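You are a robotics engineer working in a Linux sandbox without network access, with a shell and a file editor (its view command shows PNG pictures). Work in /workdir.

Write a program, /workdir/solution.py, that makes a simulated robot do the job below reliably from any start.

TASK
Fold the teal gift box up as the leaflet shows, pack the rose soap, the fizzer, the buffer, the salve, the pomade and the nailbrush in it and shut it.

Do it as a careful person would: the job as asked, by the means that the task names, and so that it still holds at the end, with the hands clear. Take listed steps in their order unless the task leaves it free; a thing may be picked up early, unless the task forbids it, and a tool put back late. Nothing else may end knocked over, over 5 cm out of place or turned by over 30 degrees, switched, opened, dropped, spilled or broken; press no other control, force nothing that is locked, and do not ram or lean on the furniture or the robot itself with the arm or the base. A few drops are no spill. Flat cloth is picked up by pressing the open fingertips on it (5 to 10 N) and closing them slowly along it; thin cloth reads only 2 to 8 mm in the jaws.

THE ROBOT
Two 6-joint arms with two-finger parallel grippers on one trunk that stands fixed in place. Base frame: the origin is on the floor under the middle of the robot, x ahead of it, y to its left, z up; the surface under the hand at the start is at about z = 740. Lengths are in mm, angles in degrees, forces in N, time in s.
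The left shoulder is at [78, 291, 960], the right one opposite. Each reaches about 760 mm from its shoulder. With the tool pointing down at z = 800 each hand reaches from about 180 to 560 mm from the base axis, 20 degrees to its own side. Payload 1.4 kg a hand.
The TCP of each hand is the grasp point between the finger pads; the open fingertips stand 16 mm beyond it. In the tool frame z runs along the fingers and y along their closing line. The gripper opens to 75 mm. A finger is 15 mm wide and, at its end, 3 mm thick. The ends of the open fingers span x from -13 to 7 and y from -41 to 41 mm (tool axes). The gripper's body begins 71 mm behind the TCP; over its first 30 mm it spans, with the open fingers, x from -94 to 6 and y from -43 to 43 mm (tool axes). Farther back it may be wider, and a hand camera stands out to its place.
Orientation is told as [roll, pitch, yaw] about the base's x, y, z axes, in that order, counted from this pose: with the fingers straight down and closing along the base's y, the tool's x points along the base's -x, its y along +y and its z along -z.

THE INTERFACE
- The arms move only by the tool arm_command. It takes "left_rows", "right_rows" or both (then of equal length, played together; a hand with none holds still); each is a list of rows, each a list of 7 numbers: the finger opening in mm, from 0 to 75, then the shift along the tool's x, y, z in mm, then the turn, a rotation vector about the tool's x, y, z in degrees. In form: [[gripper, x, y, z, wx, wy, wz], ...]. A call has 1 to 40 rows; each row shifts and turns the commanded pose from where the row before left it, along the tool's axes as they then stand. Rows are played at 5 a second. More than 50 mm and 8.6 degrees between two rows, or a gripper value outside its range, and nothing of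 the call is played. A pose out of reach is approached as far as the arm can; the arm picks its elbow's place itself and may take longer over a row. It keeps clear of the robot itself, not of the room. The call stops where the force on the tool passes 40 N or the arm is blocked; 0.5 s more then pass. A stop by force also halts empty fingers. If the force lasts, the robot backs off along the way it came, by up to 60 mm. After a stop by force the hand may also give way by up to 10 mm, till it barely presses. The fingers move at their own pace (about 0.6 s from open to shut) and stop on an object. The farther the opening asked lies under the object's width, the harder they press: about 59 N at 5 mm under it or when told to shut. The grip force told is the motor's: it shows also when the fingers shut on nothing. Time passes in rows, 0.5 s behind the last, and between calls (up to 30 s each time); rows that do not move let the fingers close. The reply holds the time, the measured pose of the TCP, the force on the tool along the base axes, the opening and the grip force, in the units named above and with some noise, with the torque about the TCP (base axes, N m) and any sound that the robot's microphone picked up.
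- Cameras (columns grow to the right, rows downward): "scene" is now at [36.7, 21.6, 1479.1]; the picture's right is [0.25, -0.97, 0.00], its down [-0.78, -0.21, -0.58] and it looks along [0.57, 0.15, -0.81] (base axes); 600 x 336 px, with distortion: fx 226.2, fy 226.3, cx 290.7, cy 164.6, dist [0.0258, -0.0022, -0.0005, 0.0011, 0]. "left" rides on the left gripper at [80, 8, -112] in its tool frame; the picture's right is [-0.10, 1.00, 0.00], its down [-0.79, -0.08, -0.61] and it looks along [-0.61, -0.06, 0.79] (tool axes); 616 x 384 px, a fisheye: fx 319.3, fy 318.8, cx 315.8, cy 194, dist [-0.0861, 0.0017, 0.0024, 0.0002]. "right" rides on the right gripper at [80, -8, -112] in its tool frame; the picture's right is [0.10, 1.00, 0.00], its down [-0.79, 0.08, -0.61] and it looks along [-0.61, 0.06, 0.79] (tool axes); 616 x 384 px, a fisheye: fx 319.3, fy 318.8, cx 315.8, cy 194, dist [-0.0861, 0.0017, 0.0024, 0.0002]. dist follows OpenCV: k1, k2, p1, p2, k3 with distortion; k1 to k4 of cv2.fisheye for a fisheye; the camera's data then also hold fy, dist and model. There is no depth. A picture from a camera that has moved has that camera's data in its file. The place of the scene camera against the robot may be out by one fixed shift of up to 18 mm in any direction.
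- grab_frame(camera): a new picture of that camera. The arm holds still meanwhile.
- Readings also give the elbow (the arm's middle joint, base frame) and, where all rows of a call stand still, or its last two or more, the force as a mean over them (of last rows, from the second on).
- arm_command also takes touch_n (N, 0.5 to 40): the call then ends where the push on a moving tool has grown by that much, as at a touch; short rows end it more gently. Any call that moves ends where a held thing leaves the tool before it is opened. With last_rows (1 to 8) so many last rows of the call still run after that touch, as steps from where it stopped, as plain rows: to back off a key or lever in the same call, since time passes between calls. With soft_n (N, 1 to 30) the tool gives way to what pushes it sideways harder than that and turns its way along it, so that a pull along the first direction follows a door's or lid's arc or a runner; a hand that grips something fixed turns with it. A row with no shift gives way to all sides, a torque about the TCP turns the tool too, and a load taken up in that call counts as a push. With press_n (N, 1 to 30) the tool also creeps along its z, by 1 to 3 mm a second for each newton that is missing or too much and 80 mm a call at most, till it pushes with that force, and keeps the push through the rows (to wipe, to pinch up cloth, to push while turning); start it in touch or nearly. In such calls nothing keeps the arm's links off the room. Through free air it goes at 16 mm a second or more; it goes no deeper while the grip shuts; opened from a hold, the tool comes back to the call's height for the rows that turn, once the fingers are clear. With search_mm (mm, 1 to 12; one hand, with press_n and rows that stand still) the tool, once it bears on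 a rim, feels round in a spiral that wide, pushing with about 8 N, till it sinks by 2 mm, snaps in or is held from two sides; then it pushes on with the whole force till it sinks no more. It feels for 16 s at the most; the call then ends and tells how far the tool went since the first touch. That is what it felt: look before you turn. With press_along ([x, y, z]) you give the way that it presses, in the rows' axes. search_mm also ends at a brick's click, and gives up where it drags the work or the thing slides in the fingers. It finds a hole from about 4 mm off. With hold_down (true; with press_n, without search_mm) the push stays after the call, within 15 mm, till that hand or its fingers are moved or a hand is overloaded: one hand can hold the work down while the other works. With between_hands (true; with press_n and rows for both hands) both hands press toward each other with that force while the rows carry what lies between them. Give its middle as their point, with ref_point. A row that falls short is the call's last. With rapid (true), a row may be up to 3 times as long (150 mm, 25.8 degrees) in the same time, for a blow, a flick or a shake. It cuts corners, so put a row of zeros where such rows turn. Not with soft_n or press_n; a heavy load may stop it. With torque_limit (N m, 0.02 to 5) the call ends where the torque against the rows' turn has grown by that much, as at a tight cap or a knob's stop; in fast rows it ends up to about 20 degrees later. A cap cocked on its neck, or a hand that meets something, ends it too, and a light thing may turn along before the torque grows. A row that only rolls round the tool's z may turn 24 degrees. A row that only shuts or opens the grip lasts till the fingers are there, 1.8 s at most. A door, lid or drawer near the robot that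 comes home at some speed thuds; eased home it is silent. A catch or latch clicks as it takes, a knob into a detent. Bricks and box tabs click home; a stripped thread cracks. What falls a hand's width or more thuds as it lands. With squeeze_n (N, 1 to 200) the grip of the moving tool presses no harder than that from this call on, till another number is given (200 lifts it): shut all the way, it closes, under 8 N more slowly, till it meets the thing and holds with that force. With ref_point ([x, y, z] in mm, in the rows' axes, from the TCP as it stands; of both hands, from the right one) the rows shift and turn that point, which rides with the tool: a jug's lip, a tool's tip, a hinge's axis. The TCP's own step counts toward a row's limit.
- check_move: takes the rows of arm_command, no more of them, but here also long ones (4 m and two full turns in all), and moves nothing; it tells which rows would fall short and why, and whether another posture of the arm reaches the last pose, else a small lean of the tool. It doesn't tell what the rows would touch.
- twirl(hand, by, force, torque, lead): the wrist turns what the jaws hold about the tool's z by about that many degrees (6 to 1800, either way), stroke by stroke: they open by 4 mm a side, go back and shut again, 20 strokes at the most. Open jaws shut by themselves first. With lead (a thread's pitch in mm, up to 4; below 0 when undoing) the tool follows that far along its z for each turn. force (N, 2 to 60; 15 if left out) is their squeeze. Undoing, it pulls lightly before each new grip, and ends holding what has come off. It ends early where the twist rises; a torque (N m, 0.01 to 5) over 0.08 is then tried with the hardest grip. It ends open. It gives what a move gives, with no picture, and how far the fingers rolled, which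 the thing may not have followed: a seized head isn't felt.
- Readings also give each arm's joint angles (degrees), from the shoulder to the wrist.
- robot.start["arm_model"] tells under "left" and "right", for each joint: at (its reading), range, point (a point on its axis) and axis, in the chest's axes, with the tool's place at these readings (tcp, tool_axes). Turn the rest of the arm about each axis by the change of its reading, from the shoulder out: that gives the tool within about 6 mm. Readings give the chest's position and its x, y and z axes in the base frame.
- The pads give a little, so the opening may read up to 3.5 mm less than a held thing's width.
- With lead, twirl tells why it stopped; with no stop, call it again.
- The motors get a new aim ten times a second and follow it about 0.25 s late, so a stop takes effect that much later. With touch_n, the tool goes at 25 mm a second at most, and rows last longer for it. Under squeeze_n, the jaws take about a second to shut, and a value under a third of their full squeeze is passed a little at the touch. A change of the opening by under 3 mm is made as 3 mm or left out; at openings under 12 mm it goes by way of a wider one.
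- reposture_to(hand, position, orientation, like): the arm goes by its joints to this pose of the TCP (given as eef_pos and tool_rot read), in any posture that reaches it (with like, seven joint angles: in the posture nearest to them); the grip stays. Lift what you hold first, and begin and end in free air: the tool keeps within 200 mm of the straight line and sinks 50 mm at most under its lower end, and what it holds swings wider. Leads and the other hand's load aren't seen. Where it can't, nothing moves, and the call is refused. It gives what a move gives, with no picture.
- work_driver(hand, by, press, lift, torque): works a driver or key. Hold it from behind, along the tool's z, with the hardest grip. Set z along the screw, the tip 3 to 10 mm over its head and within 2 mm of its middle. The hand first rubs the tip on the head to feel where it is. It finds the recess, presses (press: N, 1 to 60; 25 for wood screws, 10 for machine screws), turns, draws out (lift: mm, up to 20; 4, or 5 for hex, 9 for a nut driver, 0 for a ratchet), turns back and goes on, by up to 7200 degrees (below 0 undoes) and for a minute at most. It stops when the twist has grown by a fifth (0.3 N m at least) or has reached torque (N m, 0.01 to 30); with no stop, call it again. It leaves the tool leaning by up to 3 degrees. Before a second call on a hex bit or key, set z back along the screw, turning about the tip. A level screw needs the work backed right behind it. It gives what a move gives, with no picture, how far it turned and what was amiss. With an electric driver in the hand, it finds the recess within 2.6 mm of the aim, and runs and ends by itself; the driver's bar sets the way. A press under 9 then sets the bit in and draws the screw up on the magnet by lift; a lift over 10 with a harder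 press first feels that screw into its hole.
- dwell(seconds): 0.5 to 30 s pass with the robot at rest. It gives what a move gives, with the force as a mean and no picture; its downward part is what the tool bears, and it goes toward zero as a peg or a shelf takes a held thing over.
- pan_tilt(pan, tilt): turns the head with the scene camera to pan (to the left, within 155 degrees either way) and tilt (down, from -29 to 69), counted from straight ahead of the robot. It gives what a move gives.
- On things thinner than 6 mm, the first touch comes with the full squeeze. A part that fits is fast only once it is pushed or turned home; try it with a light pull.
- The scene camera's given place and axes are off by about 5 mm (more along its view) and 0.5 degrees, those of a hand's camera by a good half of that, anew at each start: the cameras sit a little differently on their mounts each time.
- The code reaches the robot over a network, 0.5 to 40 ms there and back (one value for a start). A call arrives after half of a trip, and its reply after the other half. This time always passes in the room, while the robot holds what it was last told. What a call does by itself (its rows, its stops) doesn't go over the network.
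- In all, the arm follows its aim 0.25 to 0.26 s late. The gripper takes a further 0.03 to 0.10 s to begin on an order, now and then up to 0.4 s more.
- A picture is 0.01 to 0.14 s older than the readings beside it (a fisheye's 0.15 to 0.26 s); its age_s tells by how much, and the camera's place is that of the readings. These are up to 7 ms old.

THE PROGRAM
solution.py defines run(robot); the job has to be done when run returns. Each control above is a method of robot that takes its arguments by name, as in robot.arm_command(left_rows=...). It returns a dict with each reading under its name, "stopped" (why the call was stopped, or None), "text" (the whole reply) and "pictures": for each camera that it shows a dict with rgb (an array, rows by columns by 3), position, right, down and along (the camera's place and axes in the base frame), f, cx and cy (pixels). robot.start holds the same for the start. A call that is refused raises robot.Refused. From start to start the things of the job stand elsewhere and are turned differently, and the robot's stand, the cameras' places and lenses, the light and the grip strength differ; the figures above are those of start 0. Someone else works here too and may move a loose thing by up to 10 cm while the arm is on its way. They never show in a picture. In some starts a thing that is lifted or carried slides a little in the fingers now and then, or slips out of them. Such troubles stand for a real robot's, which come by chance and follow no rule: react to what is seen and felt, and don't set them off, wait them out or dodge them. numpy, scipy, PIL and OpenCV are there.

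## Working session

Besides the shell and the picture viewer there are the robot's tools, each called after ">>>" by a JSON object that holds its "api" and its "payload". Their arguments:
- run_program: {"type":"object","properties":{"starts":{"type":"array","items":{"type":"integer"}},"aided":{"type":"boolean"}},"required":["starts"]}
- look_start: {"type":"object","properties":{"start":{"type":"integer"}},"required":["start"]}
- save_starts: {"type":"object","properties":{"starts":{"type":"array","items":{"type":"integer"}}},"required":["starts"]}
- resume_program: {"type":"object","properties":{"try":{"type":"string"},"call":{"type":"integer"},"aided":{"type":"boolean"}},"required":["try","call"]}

Start 0 reads:
time: 0.0
left_eef_pos: [292.5, 160.9, 1001.2]
left_tool_rot: [-0.3, 0.0, 0.0]
left_force: [-0.2, 0.1, -0.7]
left_moment: [0.0, -0.03, -0.01]
left_opening: 75.0
left_finger_force: 0.0
left_joint angles: [26.5, 8.2, 0.0, 91.0, 80.7, 89.7, 26.6]
left_elbow: [112.0, 274.1, 1221.0]
right_eef_pos: [279.8, -437.8, 977.3]
right_tool_rot: [-0.7, -0.1, -0.3]
right_force: [-0.3, 0.3, 0.2]
right_moment: [-0.01, 0.06, 0.03]
right_opening: 75.0
right_finger_force: 0.0
right_joint angles: [-27.3, 5.2, 0.0, 99.8, 74.6, 90.6, -27.0]
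right_elbow: [99.2, -320.1, 1222.9]
chest position: [-0.1, -0.2, 959.9]
chest axes: [[1.0, -0.0002, 0.0], [0.0002, 1.0, 0.0], [0.0, 0.0, 1.0]]
head pan, tilt: [14.7, 54.2]
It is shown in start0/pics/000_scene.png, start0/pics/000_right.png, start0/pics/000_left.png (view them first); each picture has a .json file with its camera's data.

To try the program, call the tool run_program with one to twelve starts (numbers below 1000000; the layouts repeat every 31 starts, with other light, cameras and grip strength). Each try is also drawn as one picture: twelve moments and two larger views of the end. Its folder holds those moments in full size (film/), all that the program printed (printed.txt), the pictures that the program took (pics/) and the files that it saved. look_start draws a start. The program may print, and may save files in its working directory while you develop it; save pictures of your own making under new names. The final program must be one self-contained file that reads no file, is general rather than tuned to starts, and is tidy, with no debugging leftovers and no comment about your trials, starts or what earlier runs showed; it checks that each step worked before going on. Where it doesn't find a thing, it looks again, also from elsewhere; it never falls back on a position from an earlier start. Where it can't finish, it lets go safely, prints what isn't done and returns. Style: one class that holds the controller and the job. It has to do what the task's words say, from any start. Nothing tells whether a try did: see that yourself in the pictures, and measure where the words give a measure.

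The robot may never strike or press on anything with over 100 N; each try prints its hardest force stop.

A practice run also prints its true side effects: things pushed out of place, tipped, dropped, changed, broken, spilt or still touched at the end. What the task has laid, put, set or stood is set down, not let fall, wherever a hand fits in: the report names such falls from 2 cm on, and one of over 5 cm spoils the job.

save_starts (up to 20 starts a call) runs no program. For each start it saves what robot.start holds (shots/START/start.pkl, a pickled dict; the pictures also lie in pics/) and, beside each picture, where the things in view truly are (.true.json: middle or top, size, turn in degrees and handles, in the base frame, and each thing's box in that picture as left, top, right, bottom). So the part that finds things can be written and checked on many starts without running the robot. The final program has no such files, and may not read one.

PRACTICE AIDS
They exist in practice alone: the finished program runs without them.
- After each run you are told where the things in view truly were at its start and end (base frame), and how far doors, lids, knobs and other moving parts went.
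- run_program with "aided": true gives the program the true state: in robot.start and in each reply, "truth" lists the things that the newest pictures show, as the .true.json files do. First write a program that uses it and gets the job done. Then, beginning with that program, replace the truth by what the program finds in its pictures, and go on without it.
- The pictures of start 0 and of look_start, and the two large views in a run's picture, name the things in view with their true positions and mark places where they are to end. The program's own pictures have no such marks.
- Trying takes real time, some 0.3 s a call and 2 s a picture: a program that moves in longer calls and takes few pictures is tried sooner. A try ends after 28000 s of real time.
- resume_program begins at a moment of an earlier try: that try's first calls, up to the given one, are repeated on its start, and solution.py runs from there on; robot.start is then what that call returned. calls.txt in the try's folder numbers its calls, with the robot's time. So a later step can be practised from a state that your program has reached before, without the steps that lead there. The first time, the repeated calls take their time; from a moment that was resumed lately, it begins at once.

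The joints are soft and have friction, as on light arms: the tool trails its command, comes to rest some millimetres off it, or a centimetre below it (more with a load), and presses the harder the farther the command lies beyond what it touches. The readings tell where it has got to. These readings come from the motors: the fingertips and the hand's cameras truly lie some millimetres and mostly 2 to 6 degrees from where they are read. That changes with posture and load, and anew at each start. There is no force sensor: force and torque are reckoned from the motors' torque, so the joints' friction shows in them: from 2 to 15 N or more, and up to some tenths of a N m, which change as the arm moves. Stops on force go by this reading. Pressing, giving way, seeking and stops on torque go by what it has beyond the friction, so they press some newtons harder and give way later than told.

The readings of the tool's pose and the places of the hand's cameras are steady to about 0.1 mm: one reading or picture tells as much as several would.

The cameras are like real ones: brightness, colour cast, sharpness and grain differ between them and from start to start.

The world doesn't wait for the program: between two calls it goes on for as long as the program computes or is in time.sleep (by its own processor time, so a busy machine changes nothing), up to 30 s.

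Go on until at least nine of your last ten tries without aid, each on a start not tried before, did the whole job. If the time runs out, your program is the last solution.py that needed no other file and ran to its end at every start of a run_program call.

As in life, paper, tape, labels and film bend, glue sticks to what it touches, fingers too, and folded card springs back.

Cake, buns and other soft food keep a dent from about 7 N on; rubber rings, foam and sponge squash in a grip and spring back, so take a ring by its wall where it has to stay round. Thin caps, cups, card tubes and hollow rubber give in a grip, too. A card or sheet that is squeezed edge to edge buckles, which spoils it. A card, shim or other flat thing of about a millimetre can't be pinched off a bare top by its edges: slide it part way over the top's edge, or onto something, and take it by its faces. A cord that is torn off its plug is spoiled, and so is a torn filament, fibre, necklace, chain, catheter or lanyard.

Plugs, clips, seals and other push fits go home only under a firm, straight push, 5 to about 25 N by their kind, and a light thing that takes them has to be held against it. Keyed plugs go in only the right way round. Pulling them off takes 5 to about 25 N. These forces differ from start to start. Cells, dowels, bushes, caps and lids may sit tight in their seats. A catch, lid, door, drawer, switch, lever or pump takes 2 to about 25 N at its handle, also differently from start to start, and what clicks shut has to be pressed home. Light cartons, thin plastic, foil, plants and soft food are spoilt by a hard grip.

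```bash
cd /workdir && ls -laR . | head -50 && cat start0/pics/*.json | head -150
```

```text
.:
total 16
drwxr-xr-x  4 agent agent 4096 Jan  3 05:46 .
drwxr-xr-x 22 root  root  4096 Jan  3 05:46 ..
drwxr-xr-x  2 agent agent 4096 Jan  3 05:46 pics
drwxr-xr-x  3 agent agent 4096 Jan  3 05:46 start0

./pics:
total 8
drwxr-xr-x 2 agent agent 4096 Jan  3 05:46 .
drwxr-xr-x 4 agent agent 4096 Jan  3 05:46 ..

./start0:
total 12
drwxr-xr-x 3 agent agent 4096 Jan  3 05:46 .
drwxr-xr-x 4 agent agent 4096 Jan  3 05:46 ..
drwxr-xr-x 2 agent agent 4096 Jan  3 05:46 pics

./start0/pics:
total 888
drwxr-xr-x 2 agent agent   4096 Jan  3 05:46 .
drwxr-xr-x 3 agent agent   4096 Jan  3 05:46 ..
-rw-r--r-- 1 agent agent    274 Jan  1  1970 000_left.json
-rw-r--r-- 1 agent agent 327990 Jan  1  1970 000_left.png
-rw-r--r-- 1 agent agent    271 Jan  1  1970 000_right.json
-rw-r--r-- 1 agent agent 266392 Jan  1  1970 000_right.png
-rw-r--r-- 1 agent agent    273 Jan  1  1970 000_scene.json
-rw-r--r-- 1 agent agent 285061 Jan  1  1970 000_scene.png
{"position": [212.0, 168.9, 1111.2], "right": [0.0961, 0.9954, -0.0045], "down": [0.7871, -0.0732, 0.6124], "along": [0.6093, -0.0624, -0.7905], "f": 319.3, "cx": 315.8, "cy": 194.0, "fy": 318.8, "dist": [-0.0861, 0.0017, 0.0024, 0.0002], "model": "fisheye", "age_s": 0.216}{"position": [199.3, -444.3, 1088.5], "right": [-0.0929, 0.9956, -0.0111], "down": [0.786, 0.0802, 0.6129], "along": [0.6112, 0.0482, -0.79], "f": 319.3, "cx": 315.8, "cy": 194.0, "fy": 318.8, "dist": [-0.0861, 0.0017, 0.0024, 0.0002], "model": "fisheye", "age_s": 0.189}{"position": [36.7, 21.6, 1479.1], "right": [0.2534, -0.9674, 0.0], "down": [-0.7849, -0.2056, -0.5846], "along": [0.5655, 0.1481, -0.8114], "f": 226.2, "cx": 290.7, "cy": 164.6, "fy": 226.3, "dist": [0.0258, -0.0022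, -0.0005, 0.0011, 0], "model": "radial", "age_s": 0.057}
```

View /workdir/start0/pics/000_scene.png

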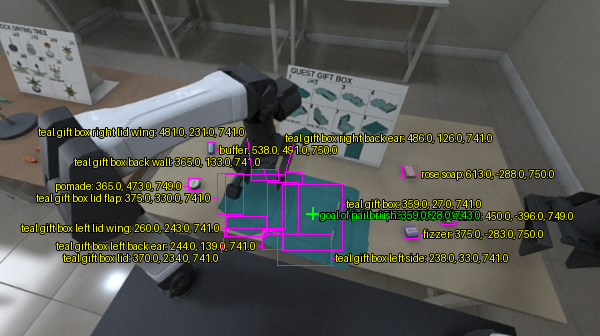

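View /workdir/start0/pics/000_right.png

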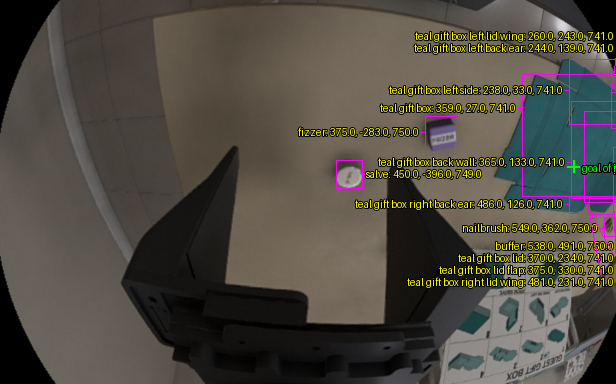

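View /workdir/start0/pics/000_left.png

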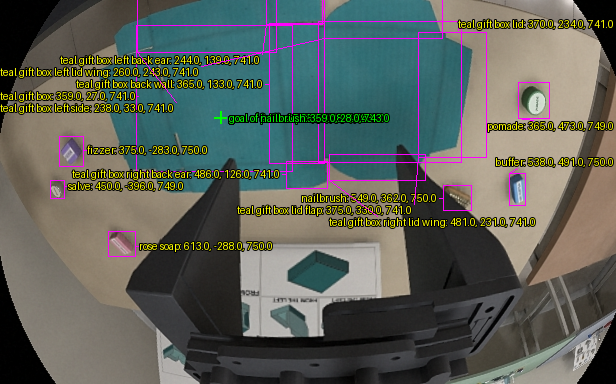

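>>> {"api": "save_starts", "payload": {"starts": [0,1,2,3,4,5,6,7,8,9,10,11,12,13,14,15,16,17,18,19]}}

```text
shots/0: start.pkl, pics/000_scene.true.json, pics/000_right.true.json, pics/000_left.true.json
shots/1: start.pkl, pics/000_scene.true.json, pics/000_right.true.json, pics/000_left.true.json
shots/2: start.pkl, pics/000_scene.true.json, pics/000_right.true.json, pics/000_left.true.json
shots/3: start.pkl, pics/000_scene.true.json, pics/000_right.true.json, pics/000_left.true.json
shots/4: start.pkl, pics/000_scene.true.json, pics/000_right.true.json, pics/000_left.true.json
shots/5: start.pkl, pics/000_scene.true.json, pics/000_right.true.json, pics/000_left.true.json
shots/6: start.pkl, pics/000_scene.true.json, pics/000_right.true.json, pics/000_left.true.json
shots/7: start.pkl, pics/000_scene.true.json, pics/000_right.true.json, pics/000_left.true.json
shots/8: start.pkl, pics/000_scene.true.json, pics/000_right.true.json, pics/000_left.true.json
shots/9: start.pkl, pics/000_scene.true.json, pics/000_right.true.json, pics/000_left.true.json
shots/10: start.pkl, pics/000_scene.true.json, pics/000_right.true.json, pics/000_left.true.json
shots/11: start.pkl, pics/000_scene.true.json, pics/000_right.true.json, pics/000_left.true.json
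shots/12: start.pkl, pics/000_scene.true.json, pics/000_right.true.json, pics/000_left.true.json
shots/13: start.pkl, pics/000_scene.true.json, pics/000_right.true.json, pics/000_left.true.json
shots/14: start.pkl, pics/000_scene.true.json, pics/000_right.true.json, pics/000_left.true.json
shots/15: start.pkl, pics/000_scene.true.json, pics/000_right.true.json, pics/000_left.true.json
shots/16: start.pkl, pics/000_scene.true.json, pics/000_right.true.json, pics/000_left.true.json
shots/17: start.pkl, pics/000_scene.true.json, pics/000_right.true.json, pics/000_left.true.json
shots/18: start.pkl, pics/000_scene.true.json, pics/000_right.true.json, pics/000_left.true.json
shots/19: start.pkl, pics/000_scene.true.json, pics/000_right.true.json, pics/000_left.true.json
```

```bash
cd /workdir; nproc; free -g; python3 -c "import sys; print(sys.version)"; pip list 2>/dev/null
```

```text
2
               total        used        free      shared  buff/cache   available
Mem:               3           0           3           0           0           3
Swap:              0           0           0
3.13.15 (main, Aug  5 2026, 12:25:43) [GCC 15.3.0]
```

```bash
cd /workdir && ls shots/0 shots/0/pics; cat shots/0/pics/000_scene.true.json; echo; python3 -c "
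import pickle
d=pickle.load(open('shots/0/start.pkl','rb'))
for k,v in d.items():
    if k=='pictures':
        for c,p in v.items():
            print(c,{a:(b if a!='rgb' else b.shape) for a,b in p.items()})
    else: print(k,':',v)
import cv2,scipy,numpy,PIL
print(cv2.__version__,scipy.__version__,numpy.__version__)
"
```

```text
shots/0:
pics
start.pkl

shots/0/pics:
000_left.json
000_left.png
000_left.true.json
000_right.json
000_right.png
000_right.true.json
000_scene.json
000_scene.png
000_scene.true.json
{"time_s": 0.0, "things": [{"name": "teal gift box", "centre": [359.0, 27.0, 741.0], "size": [193.0, 163.0, 3.0], "yaw": -3.0, "tilt": 0, "foot_top_z": [740.0, 743.0], "box": [282, 184, 342, 250]}, {"name": "rose soap", "centre": [613.0, -288.0, 750.0], "size": [52.0, 34.0, 20.0], "yaw": -164.0, "tilt": 0, "foot_top_z": [740.0, 760.0], "box": [402, 165, 417, 179]}, {"name": "teal gift box inside", "top": [359.0, 28.0, 743.0], "size": [166.0, 126.0], "yaw": -3.0}, {"name": "fizzer", "centre": [375.0, -283.0, 750.0], "size": [36.0, 36.0, 20.0], "yaw": 110.0, "tilt": 0, "foot_top_z": [740.0, 760.0], "box": [403, 225, 419, 238]}, {"name": "buffer", "centre": [538.0, 491.0, 750.0], "size": [56.0, 24.0, 20.0], "yaw": -153.0, "tilt": 0, "foot_top_z": [740.0, 760.0], "box": [207, 142, 215, 155]}, {"name": "salve", "centre": [450.0, -396.0, 749.0], "size": [36.0, 36.0, 18.0], "yaw": -7.0, "tilt": 0, "foot_top_z": [740.0, 758.0], "box": [439, 212, 454, 224]}, {"name": "pomade", "centre": [365.0, 473.0, 749.0], "size": [42.0, 42.0, 19.0], "yaw": -169.0, "tilt": 0, "foot_top_z": [740.0, 759.0], "box": [188, 178, 201, 190]}, {"name": "nailbrush", "centre": [549.0, 362.0, 750.0], "size": [60.0, 28.0, 20.0], "yaw": -120.0, "tilt": 0, "foot_top_z": [740.0, 760.0]}, {"name": "teal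 gift box left back ear", "centre": [244.0, 139.0, 741.0], "handles": [[255.0, 159.0, 741.0]], "moves": "turns", "axis": [1.0, -0.05, 0.0], "pivot": [242.0, 111.0, 741.0], "now": 0.0, "shut_open": [90.0, 0.0], "box": [262, 230, 283, 249]}, {"name": "teal gift box back wall", "centre": [365.0, 133.0, 741.0], "moves": "turns", "axis": [1.0, -0.05, 0.0], "pivot": [364.0, 108.0, 741.0], "now": -0.0, "shut_open": [90.0, 0.0], "box": [267, 182, 298, 234]}, {"name": "teal gift box left lid wing", "centre": [260.0, 243.0, 741.0], "handles": [[246.0, 255.0, 741.0]], "moves": "turns", "axis": [0.05, 1.0, 0.0], "pivot": [278.0, 239.0, 741.0], "now": 0.0, "shut_open": [90.0, 0.0], "box": [226, 216, 266, 236]}, {"name": "teal gift box lid", "centre": [370.0, 234.0, 741.0], "moves": "turns", "axis": [1.0, -0.05, 0.0], "pivot": [366.0, 157.0, 741.0], "now": 0.0, "shut_open": [90.0, 0.0], "box": [225, 174, 285, 228]}, {"name": "teal gift box left side", "centre": [238.0, 33.0, 741.0], "moves": "turns", "axis": [0.05, 1.0, 0.0], "pivot": [263.0, 32.0, 741.0], "now": 0.0, "shut_open": [90.0, 0.0], "box": [277, 234, 331, 265]}, {"name": "teal gift box lid flap", "centre": [375.0, 330.0, 741.0], "handles": [[376.0, 343.0, 741.0]], "moves": "turns", "axis": [1.0, -0.05, 0.0], "pivot": [374.0, 310.0, 741.0], "now": 0.0, "shut_open": [90.0, 0.0], "box": [217, 173, 243, 214]}, {"name": "teal gift box right back ear", "centre": [486.0, 126.0, 741.0], "handles": [[483.0, 147.0, 741.0]], "moves": "turns", "axis": [1.0, -0.05, 0.0], "pivot": [485.0, 98.0, 741.0], "now": 0.0, "shut_open": [90.0, 0.0], "box": [285, 172, 302, 184]}, {"name": "teal gift box right lid wing", "centre": [481.0, 231.0, 741.0], "handles": [[496.0, 241.0, 741.0]], "moves": "turns", "axis": [-0.05, -1.0, 0.0], "pivot": [462.0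, 229.0, 741.0], "now": 0.0, "shut_open": [90.0, 0.0], "box": [251, 169, 278, 180]}]}
stopped : None
text : time: 0.0
left_eef_pos: [292.5, 160.9, 1001.2]
left_tool_rot: [-0.3, 0.0, 0.0]
left_force: [-0.2, 0.1, -0.7]
left_moment: [0.0, -0.03, -0.01]
left_opening: 75.0
left_finger_force: 0.0
left_joint angles: [26.5, 8.2, 0.0, 91.0, 80.7, 89.7, 26.6]
left_elbow: [112.0, 274.1, 1221.0]
right_eef_pos: [279.8, -437.8, 977.3]
right_tool_rot: [-0.7, -0.1, -0.3]
right_force: [-0.3, 0.3, 0.2]
right_moment: [-0.01, 0.06, 0.03]
right_opening: 75.0
right_finger_force: 0.0
right_joint angles: [-27.3, 5.2, 0.0, 99.8, 74.6, 90.6, -27.0]
right_elbow: [99.2, -320.1, 1222.9]
chest position: [-0.1, -0.2, 959.9]
chest axes: [[1.0, -0.0002, 0.0], [0.0002, 1.0, 0.0], [0.0, 0.0, 1.0]]
head pan, tilt: [14.7, 54.2]
time : 0.0
left_eef_pos : [292.5, 160.9, 1001.2]
left_tool_rot : [-0.3, 0.0, 0.0]
left_force : [-0.2, 0.1, -0.7]
left_moment : [0.0, -0.03, -0.01]
left_opening : 75.0
left_finger_force : 0.0
left_joint angles : [26.5, 8.2, 0.0, 91.0, 80.7, 89.7, 26.6]
left_elbow : [112.0, 274.1, 1221.0]
right_eef_pos : [279.8, -437.8, 977.3]
right_tool_rot : [-0.7, -0.1, -0.3]
right_force : [-0.3, 0.3, 0.2]
right_moment : [-0.01, 0.06, 0.03]
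right_opening : 75.0
right_finger_force : 0.0
right_joint angles : [-27.3, 5.2, 0.0, 99.8, 74.6, 90.6, -27.0]
right_elbow : [99.2, -320.1, 1222.9]
chest position : [-0.1, -0.2, 959.9]
chest axes : [[1.0, -0.0002, 0.0], [0.0002, 1.0, 0.0], [0.0, 0.0, 1.0]]
head pan, tilt : [14.7, 54.2]
scene {'position': array([  36.7,   21.6, 1479.1]), 'right': array([ 0.2534, -0.9674,  0.    ]), 'down': array([-0.7849, -0.2056, -0.5846]), 'along': array([ 0.5655,  0.1481, -0.8114]), 'f': 226.2, 'cx': 290.7, 'cy': 164.6, 'fy': 226.3, 'dist': array([ 0.0258, -0.0022, -0.0005,  0.0011,  0.    ]), 'model': 'radial', 'age_s': 0.057, 'rgb': (336, 600, 3)}
right {'position': array([ 199.3, -444.3, 1088.5]), 'right': array([-0.0929,  0.9956, -0.0111]), 'down': array([0.786 , 0.0802, 0.6129]), 'along': array([ 0.6112,  0.0482, -0.79  ]), 'f': 319.3, 'cx': 315.8, 'cy': 194.0, 'fy': 318.8, 'dist': array([-0.0861,  0.0017,  0.0024,  0.0002]), 'model': 'fisheye', 'age_s': 0.189, 'rgb': (384, 616, 3)}
left {'position': array([ 212. ,  168.9, 1111.2]), 'right': array([ 0.0961,  0.9954, -0.0045]), 'down': array([ 0.7871, -0.0732,  0.6124]), 'along': array([ 0.6093, -0.0624, -0.7905]), 'f': 319.3, 'cx': 315.8, 'cy': 194.0, 'fy': 318.8, 'dist': array([-0.0861,  0.0017,  0.0024,  0.0002]), 'model': 'fisheye', 'age_s': 0.216, 'rgb': (384, 616, 3)}
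arm_model : {'left': {'at': [26.54, 8.19, 0.0, 91.0, 80.7, 89.67, 26.59], 'range': [[-148.0, 173.0], [-88.0, 118.0], [0.0, 0.0], [2.0, 175.0], [-88.0, 88.0], [2.0, 178.0], [-118.0, 118.0]], 'point': [[60.0, 300.0, -40.9], [77.9, 291.0, 0.0], [77.9, 291.0, 0.0], [111.5, 274.2, 261.3], [336.4, 161.9, 281.4], [371.9, 144.2, 207.5], [336.6, 161.6, 172.1]], 'axis': [[0.0, 0.0, -1.0], [0.4468, 0.8946, 0.0], [0.0, 0.0, 0.0], [0.4468, 0.8946, 0.0], [0.4468, 0.8946, 0.0], [0.8946, -0.4468, 0.002], [0.0007, 0.006, 1.0]], 'slides': [False, False, False, False, False, False, False], 'tcp': [292.5, 160.8, 41.2], 'tool_axes': [[-1.0, -0.0009, 0.0007], [-0.0009, 1.0, -0.006], [-0.0007, -0.006, -1.0]]}, 'right': {'at': [-27.26, 5.21, 0.0, 99.75, 74.63, 90.58, -26.97], 'range': [[-148.0, 173.0], [-88.0, 118.0], [0.0, 0.0], [2.0, 175.0], [-88.0, 88.0], [2.0, 178.0], [-118.0, 118.0]], 'point': [[60.0, -300.0, -40.9], [77.8, -309.1, 0.0], [77.8, -309.1, 0.0], [99.1, -320.1, 262.9], [323.3, -435.6, 257.6], [358.8, -454.0, 183.9], [323.8, -436.3, 148.3]], 'axis': [[0.0, 0.0, 1.0], [0.458, 0.8889, 0.0], [0.0, 0.0, 0.0], [0.458, 0.8889, 0.0], [0.458, 0.8889, 0.0], [-0.8889, 0.458, -0.0071], [0.0017, -0.0122, -0.9999]], 'slides': [False, False, False, False, False, False, False], 'tcp': [280.0, -437.7, 17.3], 'tool_axes': [[-1.0, 0.0051, -0.0018], [0.0051, 0.9999, -0.0122], [0.0017, -0.0122, -0.9999]]}}
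4.12.0 1.16.1 2.3.5
```

```bash
cd /workdir && mkdir -p v && python3 -c "
import pickle,cv2,numpy as np
ims=[]
for s in range(12):
    d=pickle.load(open(f'shots/{s}/start.pkl','rb'))
    ims.append(d['pictures']['scene']['rgb'][:,:,::-1])
print([i.shape for i in ims])
im=np.vstack([np.hstack(ims[i*3:i*3+3]) for i in range(4)])
cv2.imwrite('v/a.png',im)
cv2.imwrite('v/b.png',cv2.resize(ims[0],None,fx=3,fy=3,interpolation=cv2.INTER_CUBIC))
"
```

```text
[(336, 600, 3), (336, 600, 3), (336, 600, 3), (336, 600, 3), (336, 600, 3), (336, 600, 3), (336, 600, 3), (336, 600, 3), (336, 600, 3), (336, 600, 3), (336, 600, 3), (336, 600, 3)]
```

View /workdir/v/a.png

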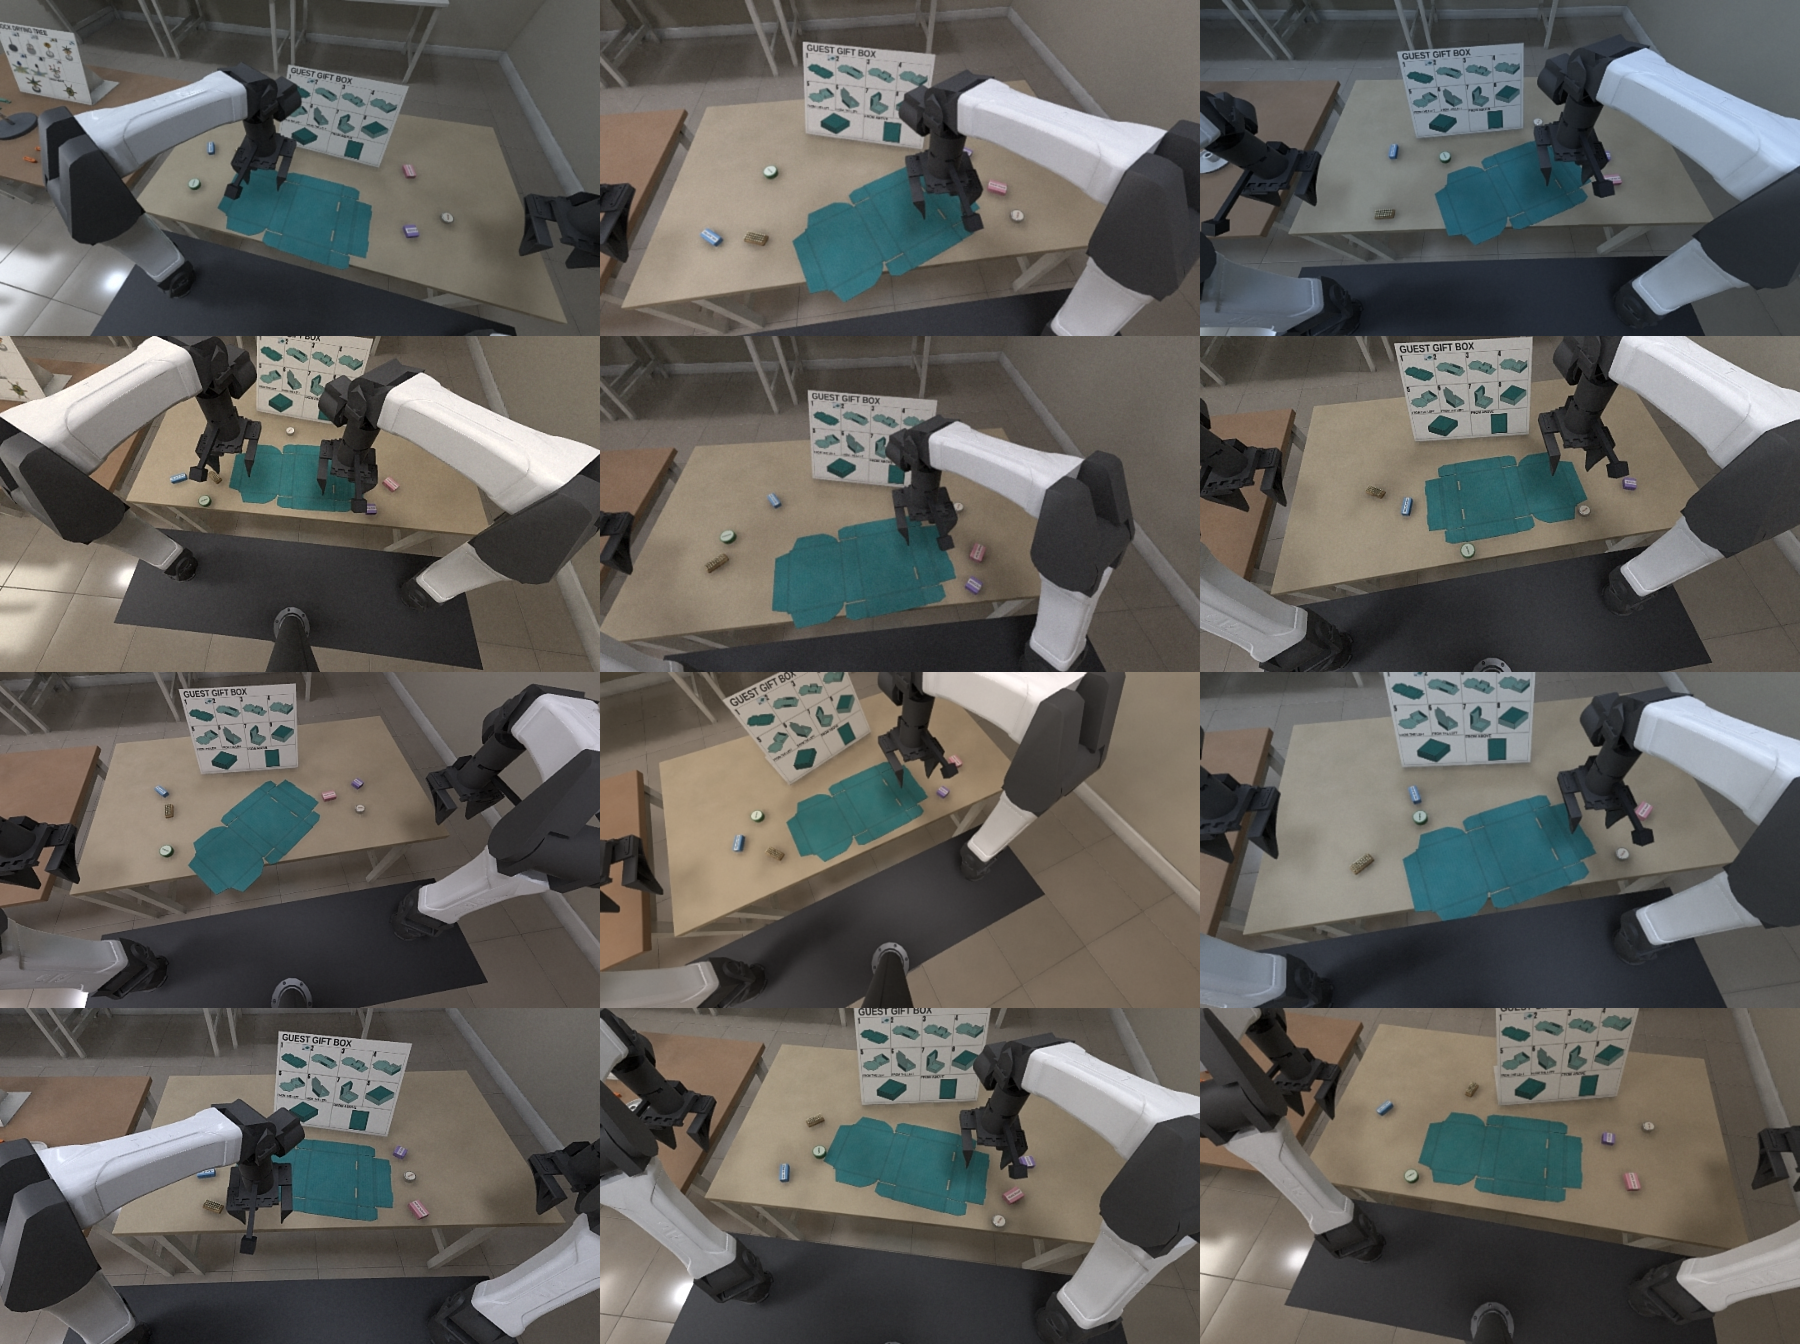

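View /workdir/v/b.png

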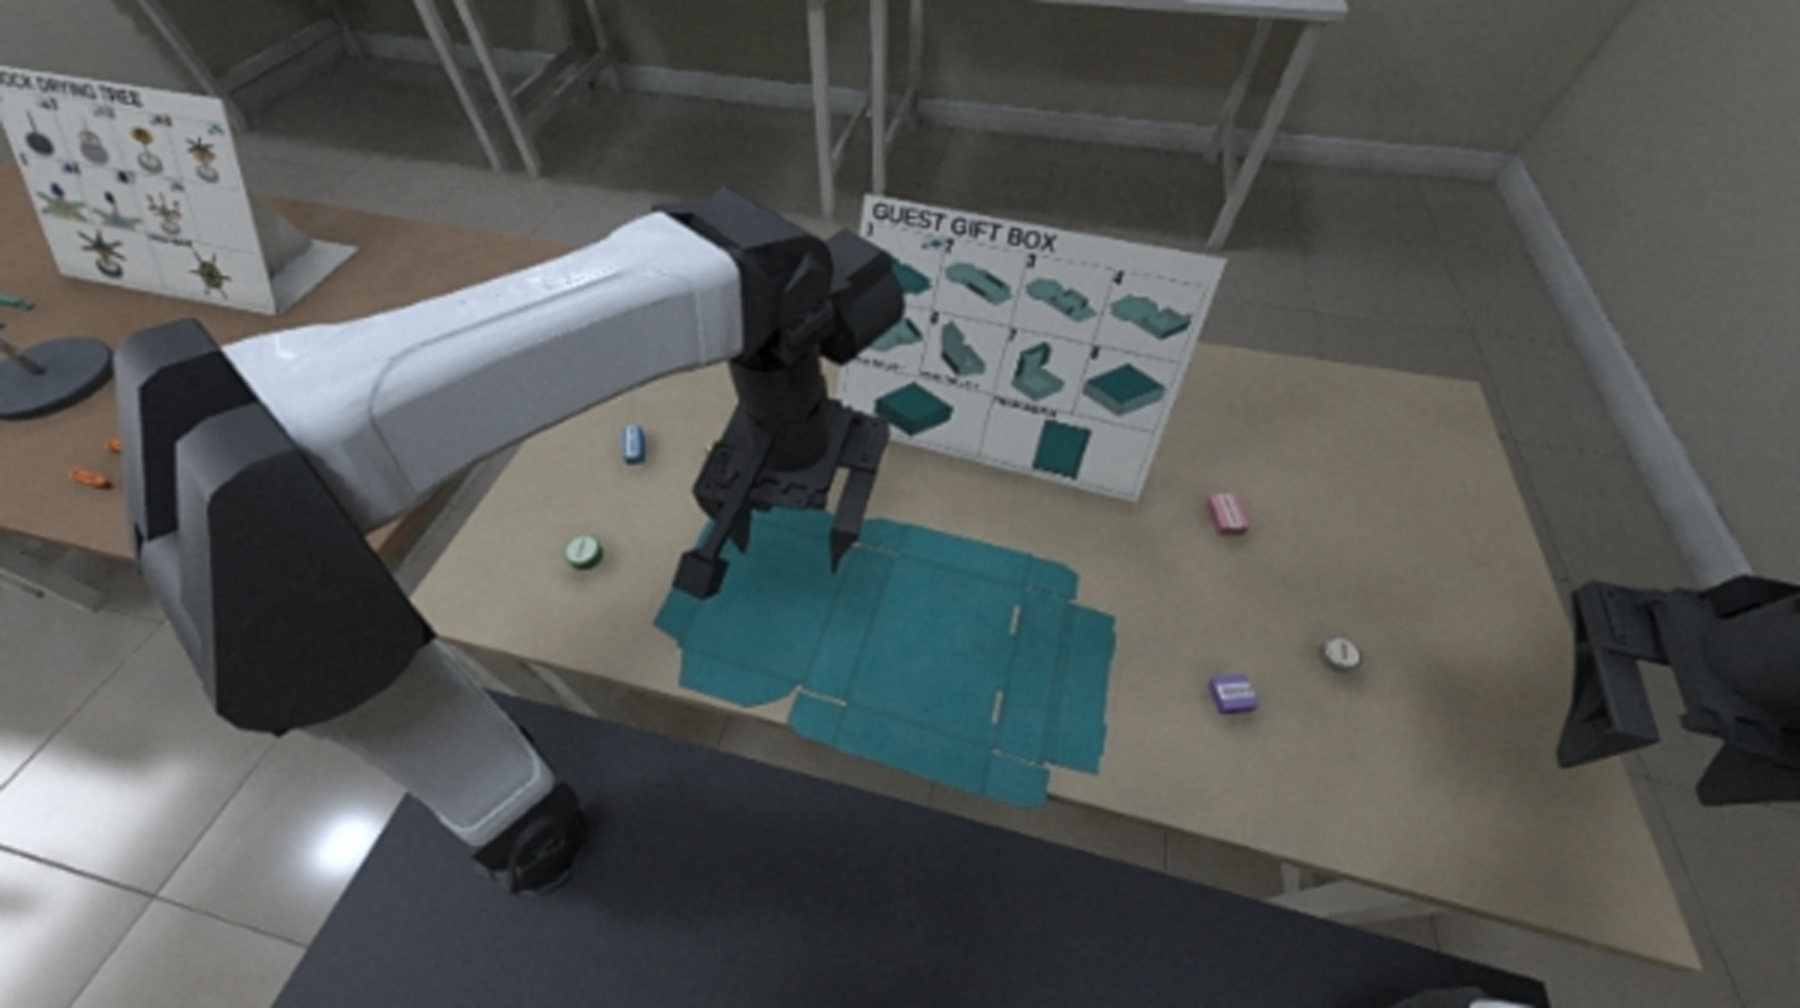

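>>> {"api": "save_starts", "payload": {"starts": [20,21,22,23,24,25,26,27,28,29,30,31,32,33,34,35,36,37,38,39]}}

```text
shots/20: start.pkl, pics/000_scene.true.json, pics/000_right.true.json, pics/000_left.true.json
shots/21: start.pkl, pics/000_scene.true.json, pics/000_right.true.json, pics/000_left.true.json
shots/22: start.pkl, pics/000_scene.true.json, pics/000_right.true.json, pics/000_left.true.json
shots/23: start.pkl, pics/000_scene.true.json, pics/000_right.true.json, pics/000_left.true.json
shots/24: start.pkl, pics/000_scene.true.json, pics/000_right.true.json, pics/000_left.true.json
shots/25: start.pkl, pics/000_scene.true.json, pics/000_right.true.json, pics/000_left.true.json
shots/26: start.pkl, pics/000_scene.true.json, pics/000_right.true.json, pics/000_left.true.json
shots/27: start.pkl, pics/000_scene.true.json, pics/000_right.true.json, pics/000_left.true.json
shots/28: start.pkl, pics/000_scene.true.json, pics/000_right.true.json, pics/000_left.true.json
shots/29: start.pkl, pics/000_scene.true.json, pics/000_right.true.json, pics/000_left.true.json
shots/30: start.pkl, pics/000_scene.true.json, pics/000_right.true.json, pics/000_left.true.json
shots/31: start.pkl, pics/000_scene.true.json, pics/000_right.true.json, pics/000_left.true.json
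shots/32: start.pkl, pics/000_scene.true.json, pics/000_right.true.json, pics/000_left.true.json
shots/33: start.pkl, pics/000_scene.true.json, pics/000_right.true.json, pics/000_left.true.json
shots/34: start.pkl, pics/000_scene.true.json, pics/000_right.true.json, pics/000_left.true.json
shots/35: start.pkl, pics/000_scene.true.json, pics/000_right.true.json, pics/000_left.true.json
shots/36: start.pkl, pics/000_scene.true.json, pics/000_right.true.json, pics/000_left.true.json
shots/37: start.pkl, pics/000_scene.true.json, pics/000_right.true.json, pics/000_left.true.json
shots/38: start.pkl, pics/000_scene.true.json, pics/000_right.true.json, pics/000_left.true.json
shots/39: start.pkl, pics/000_scene.true.json, pics/000_right.true.json, pics/000_left.true.json
```

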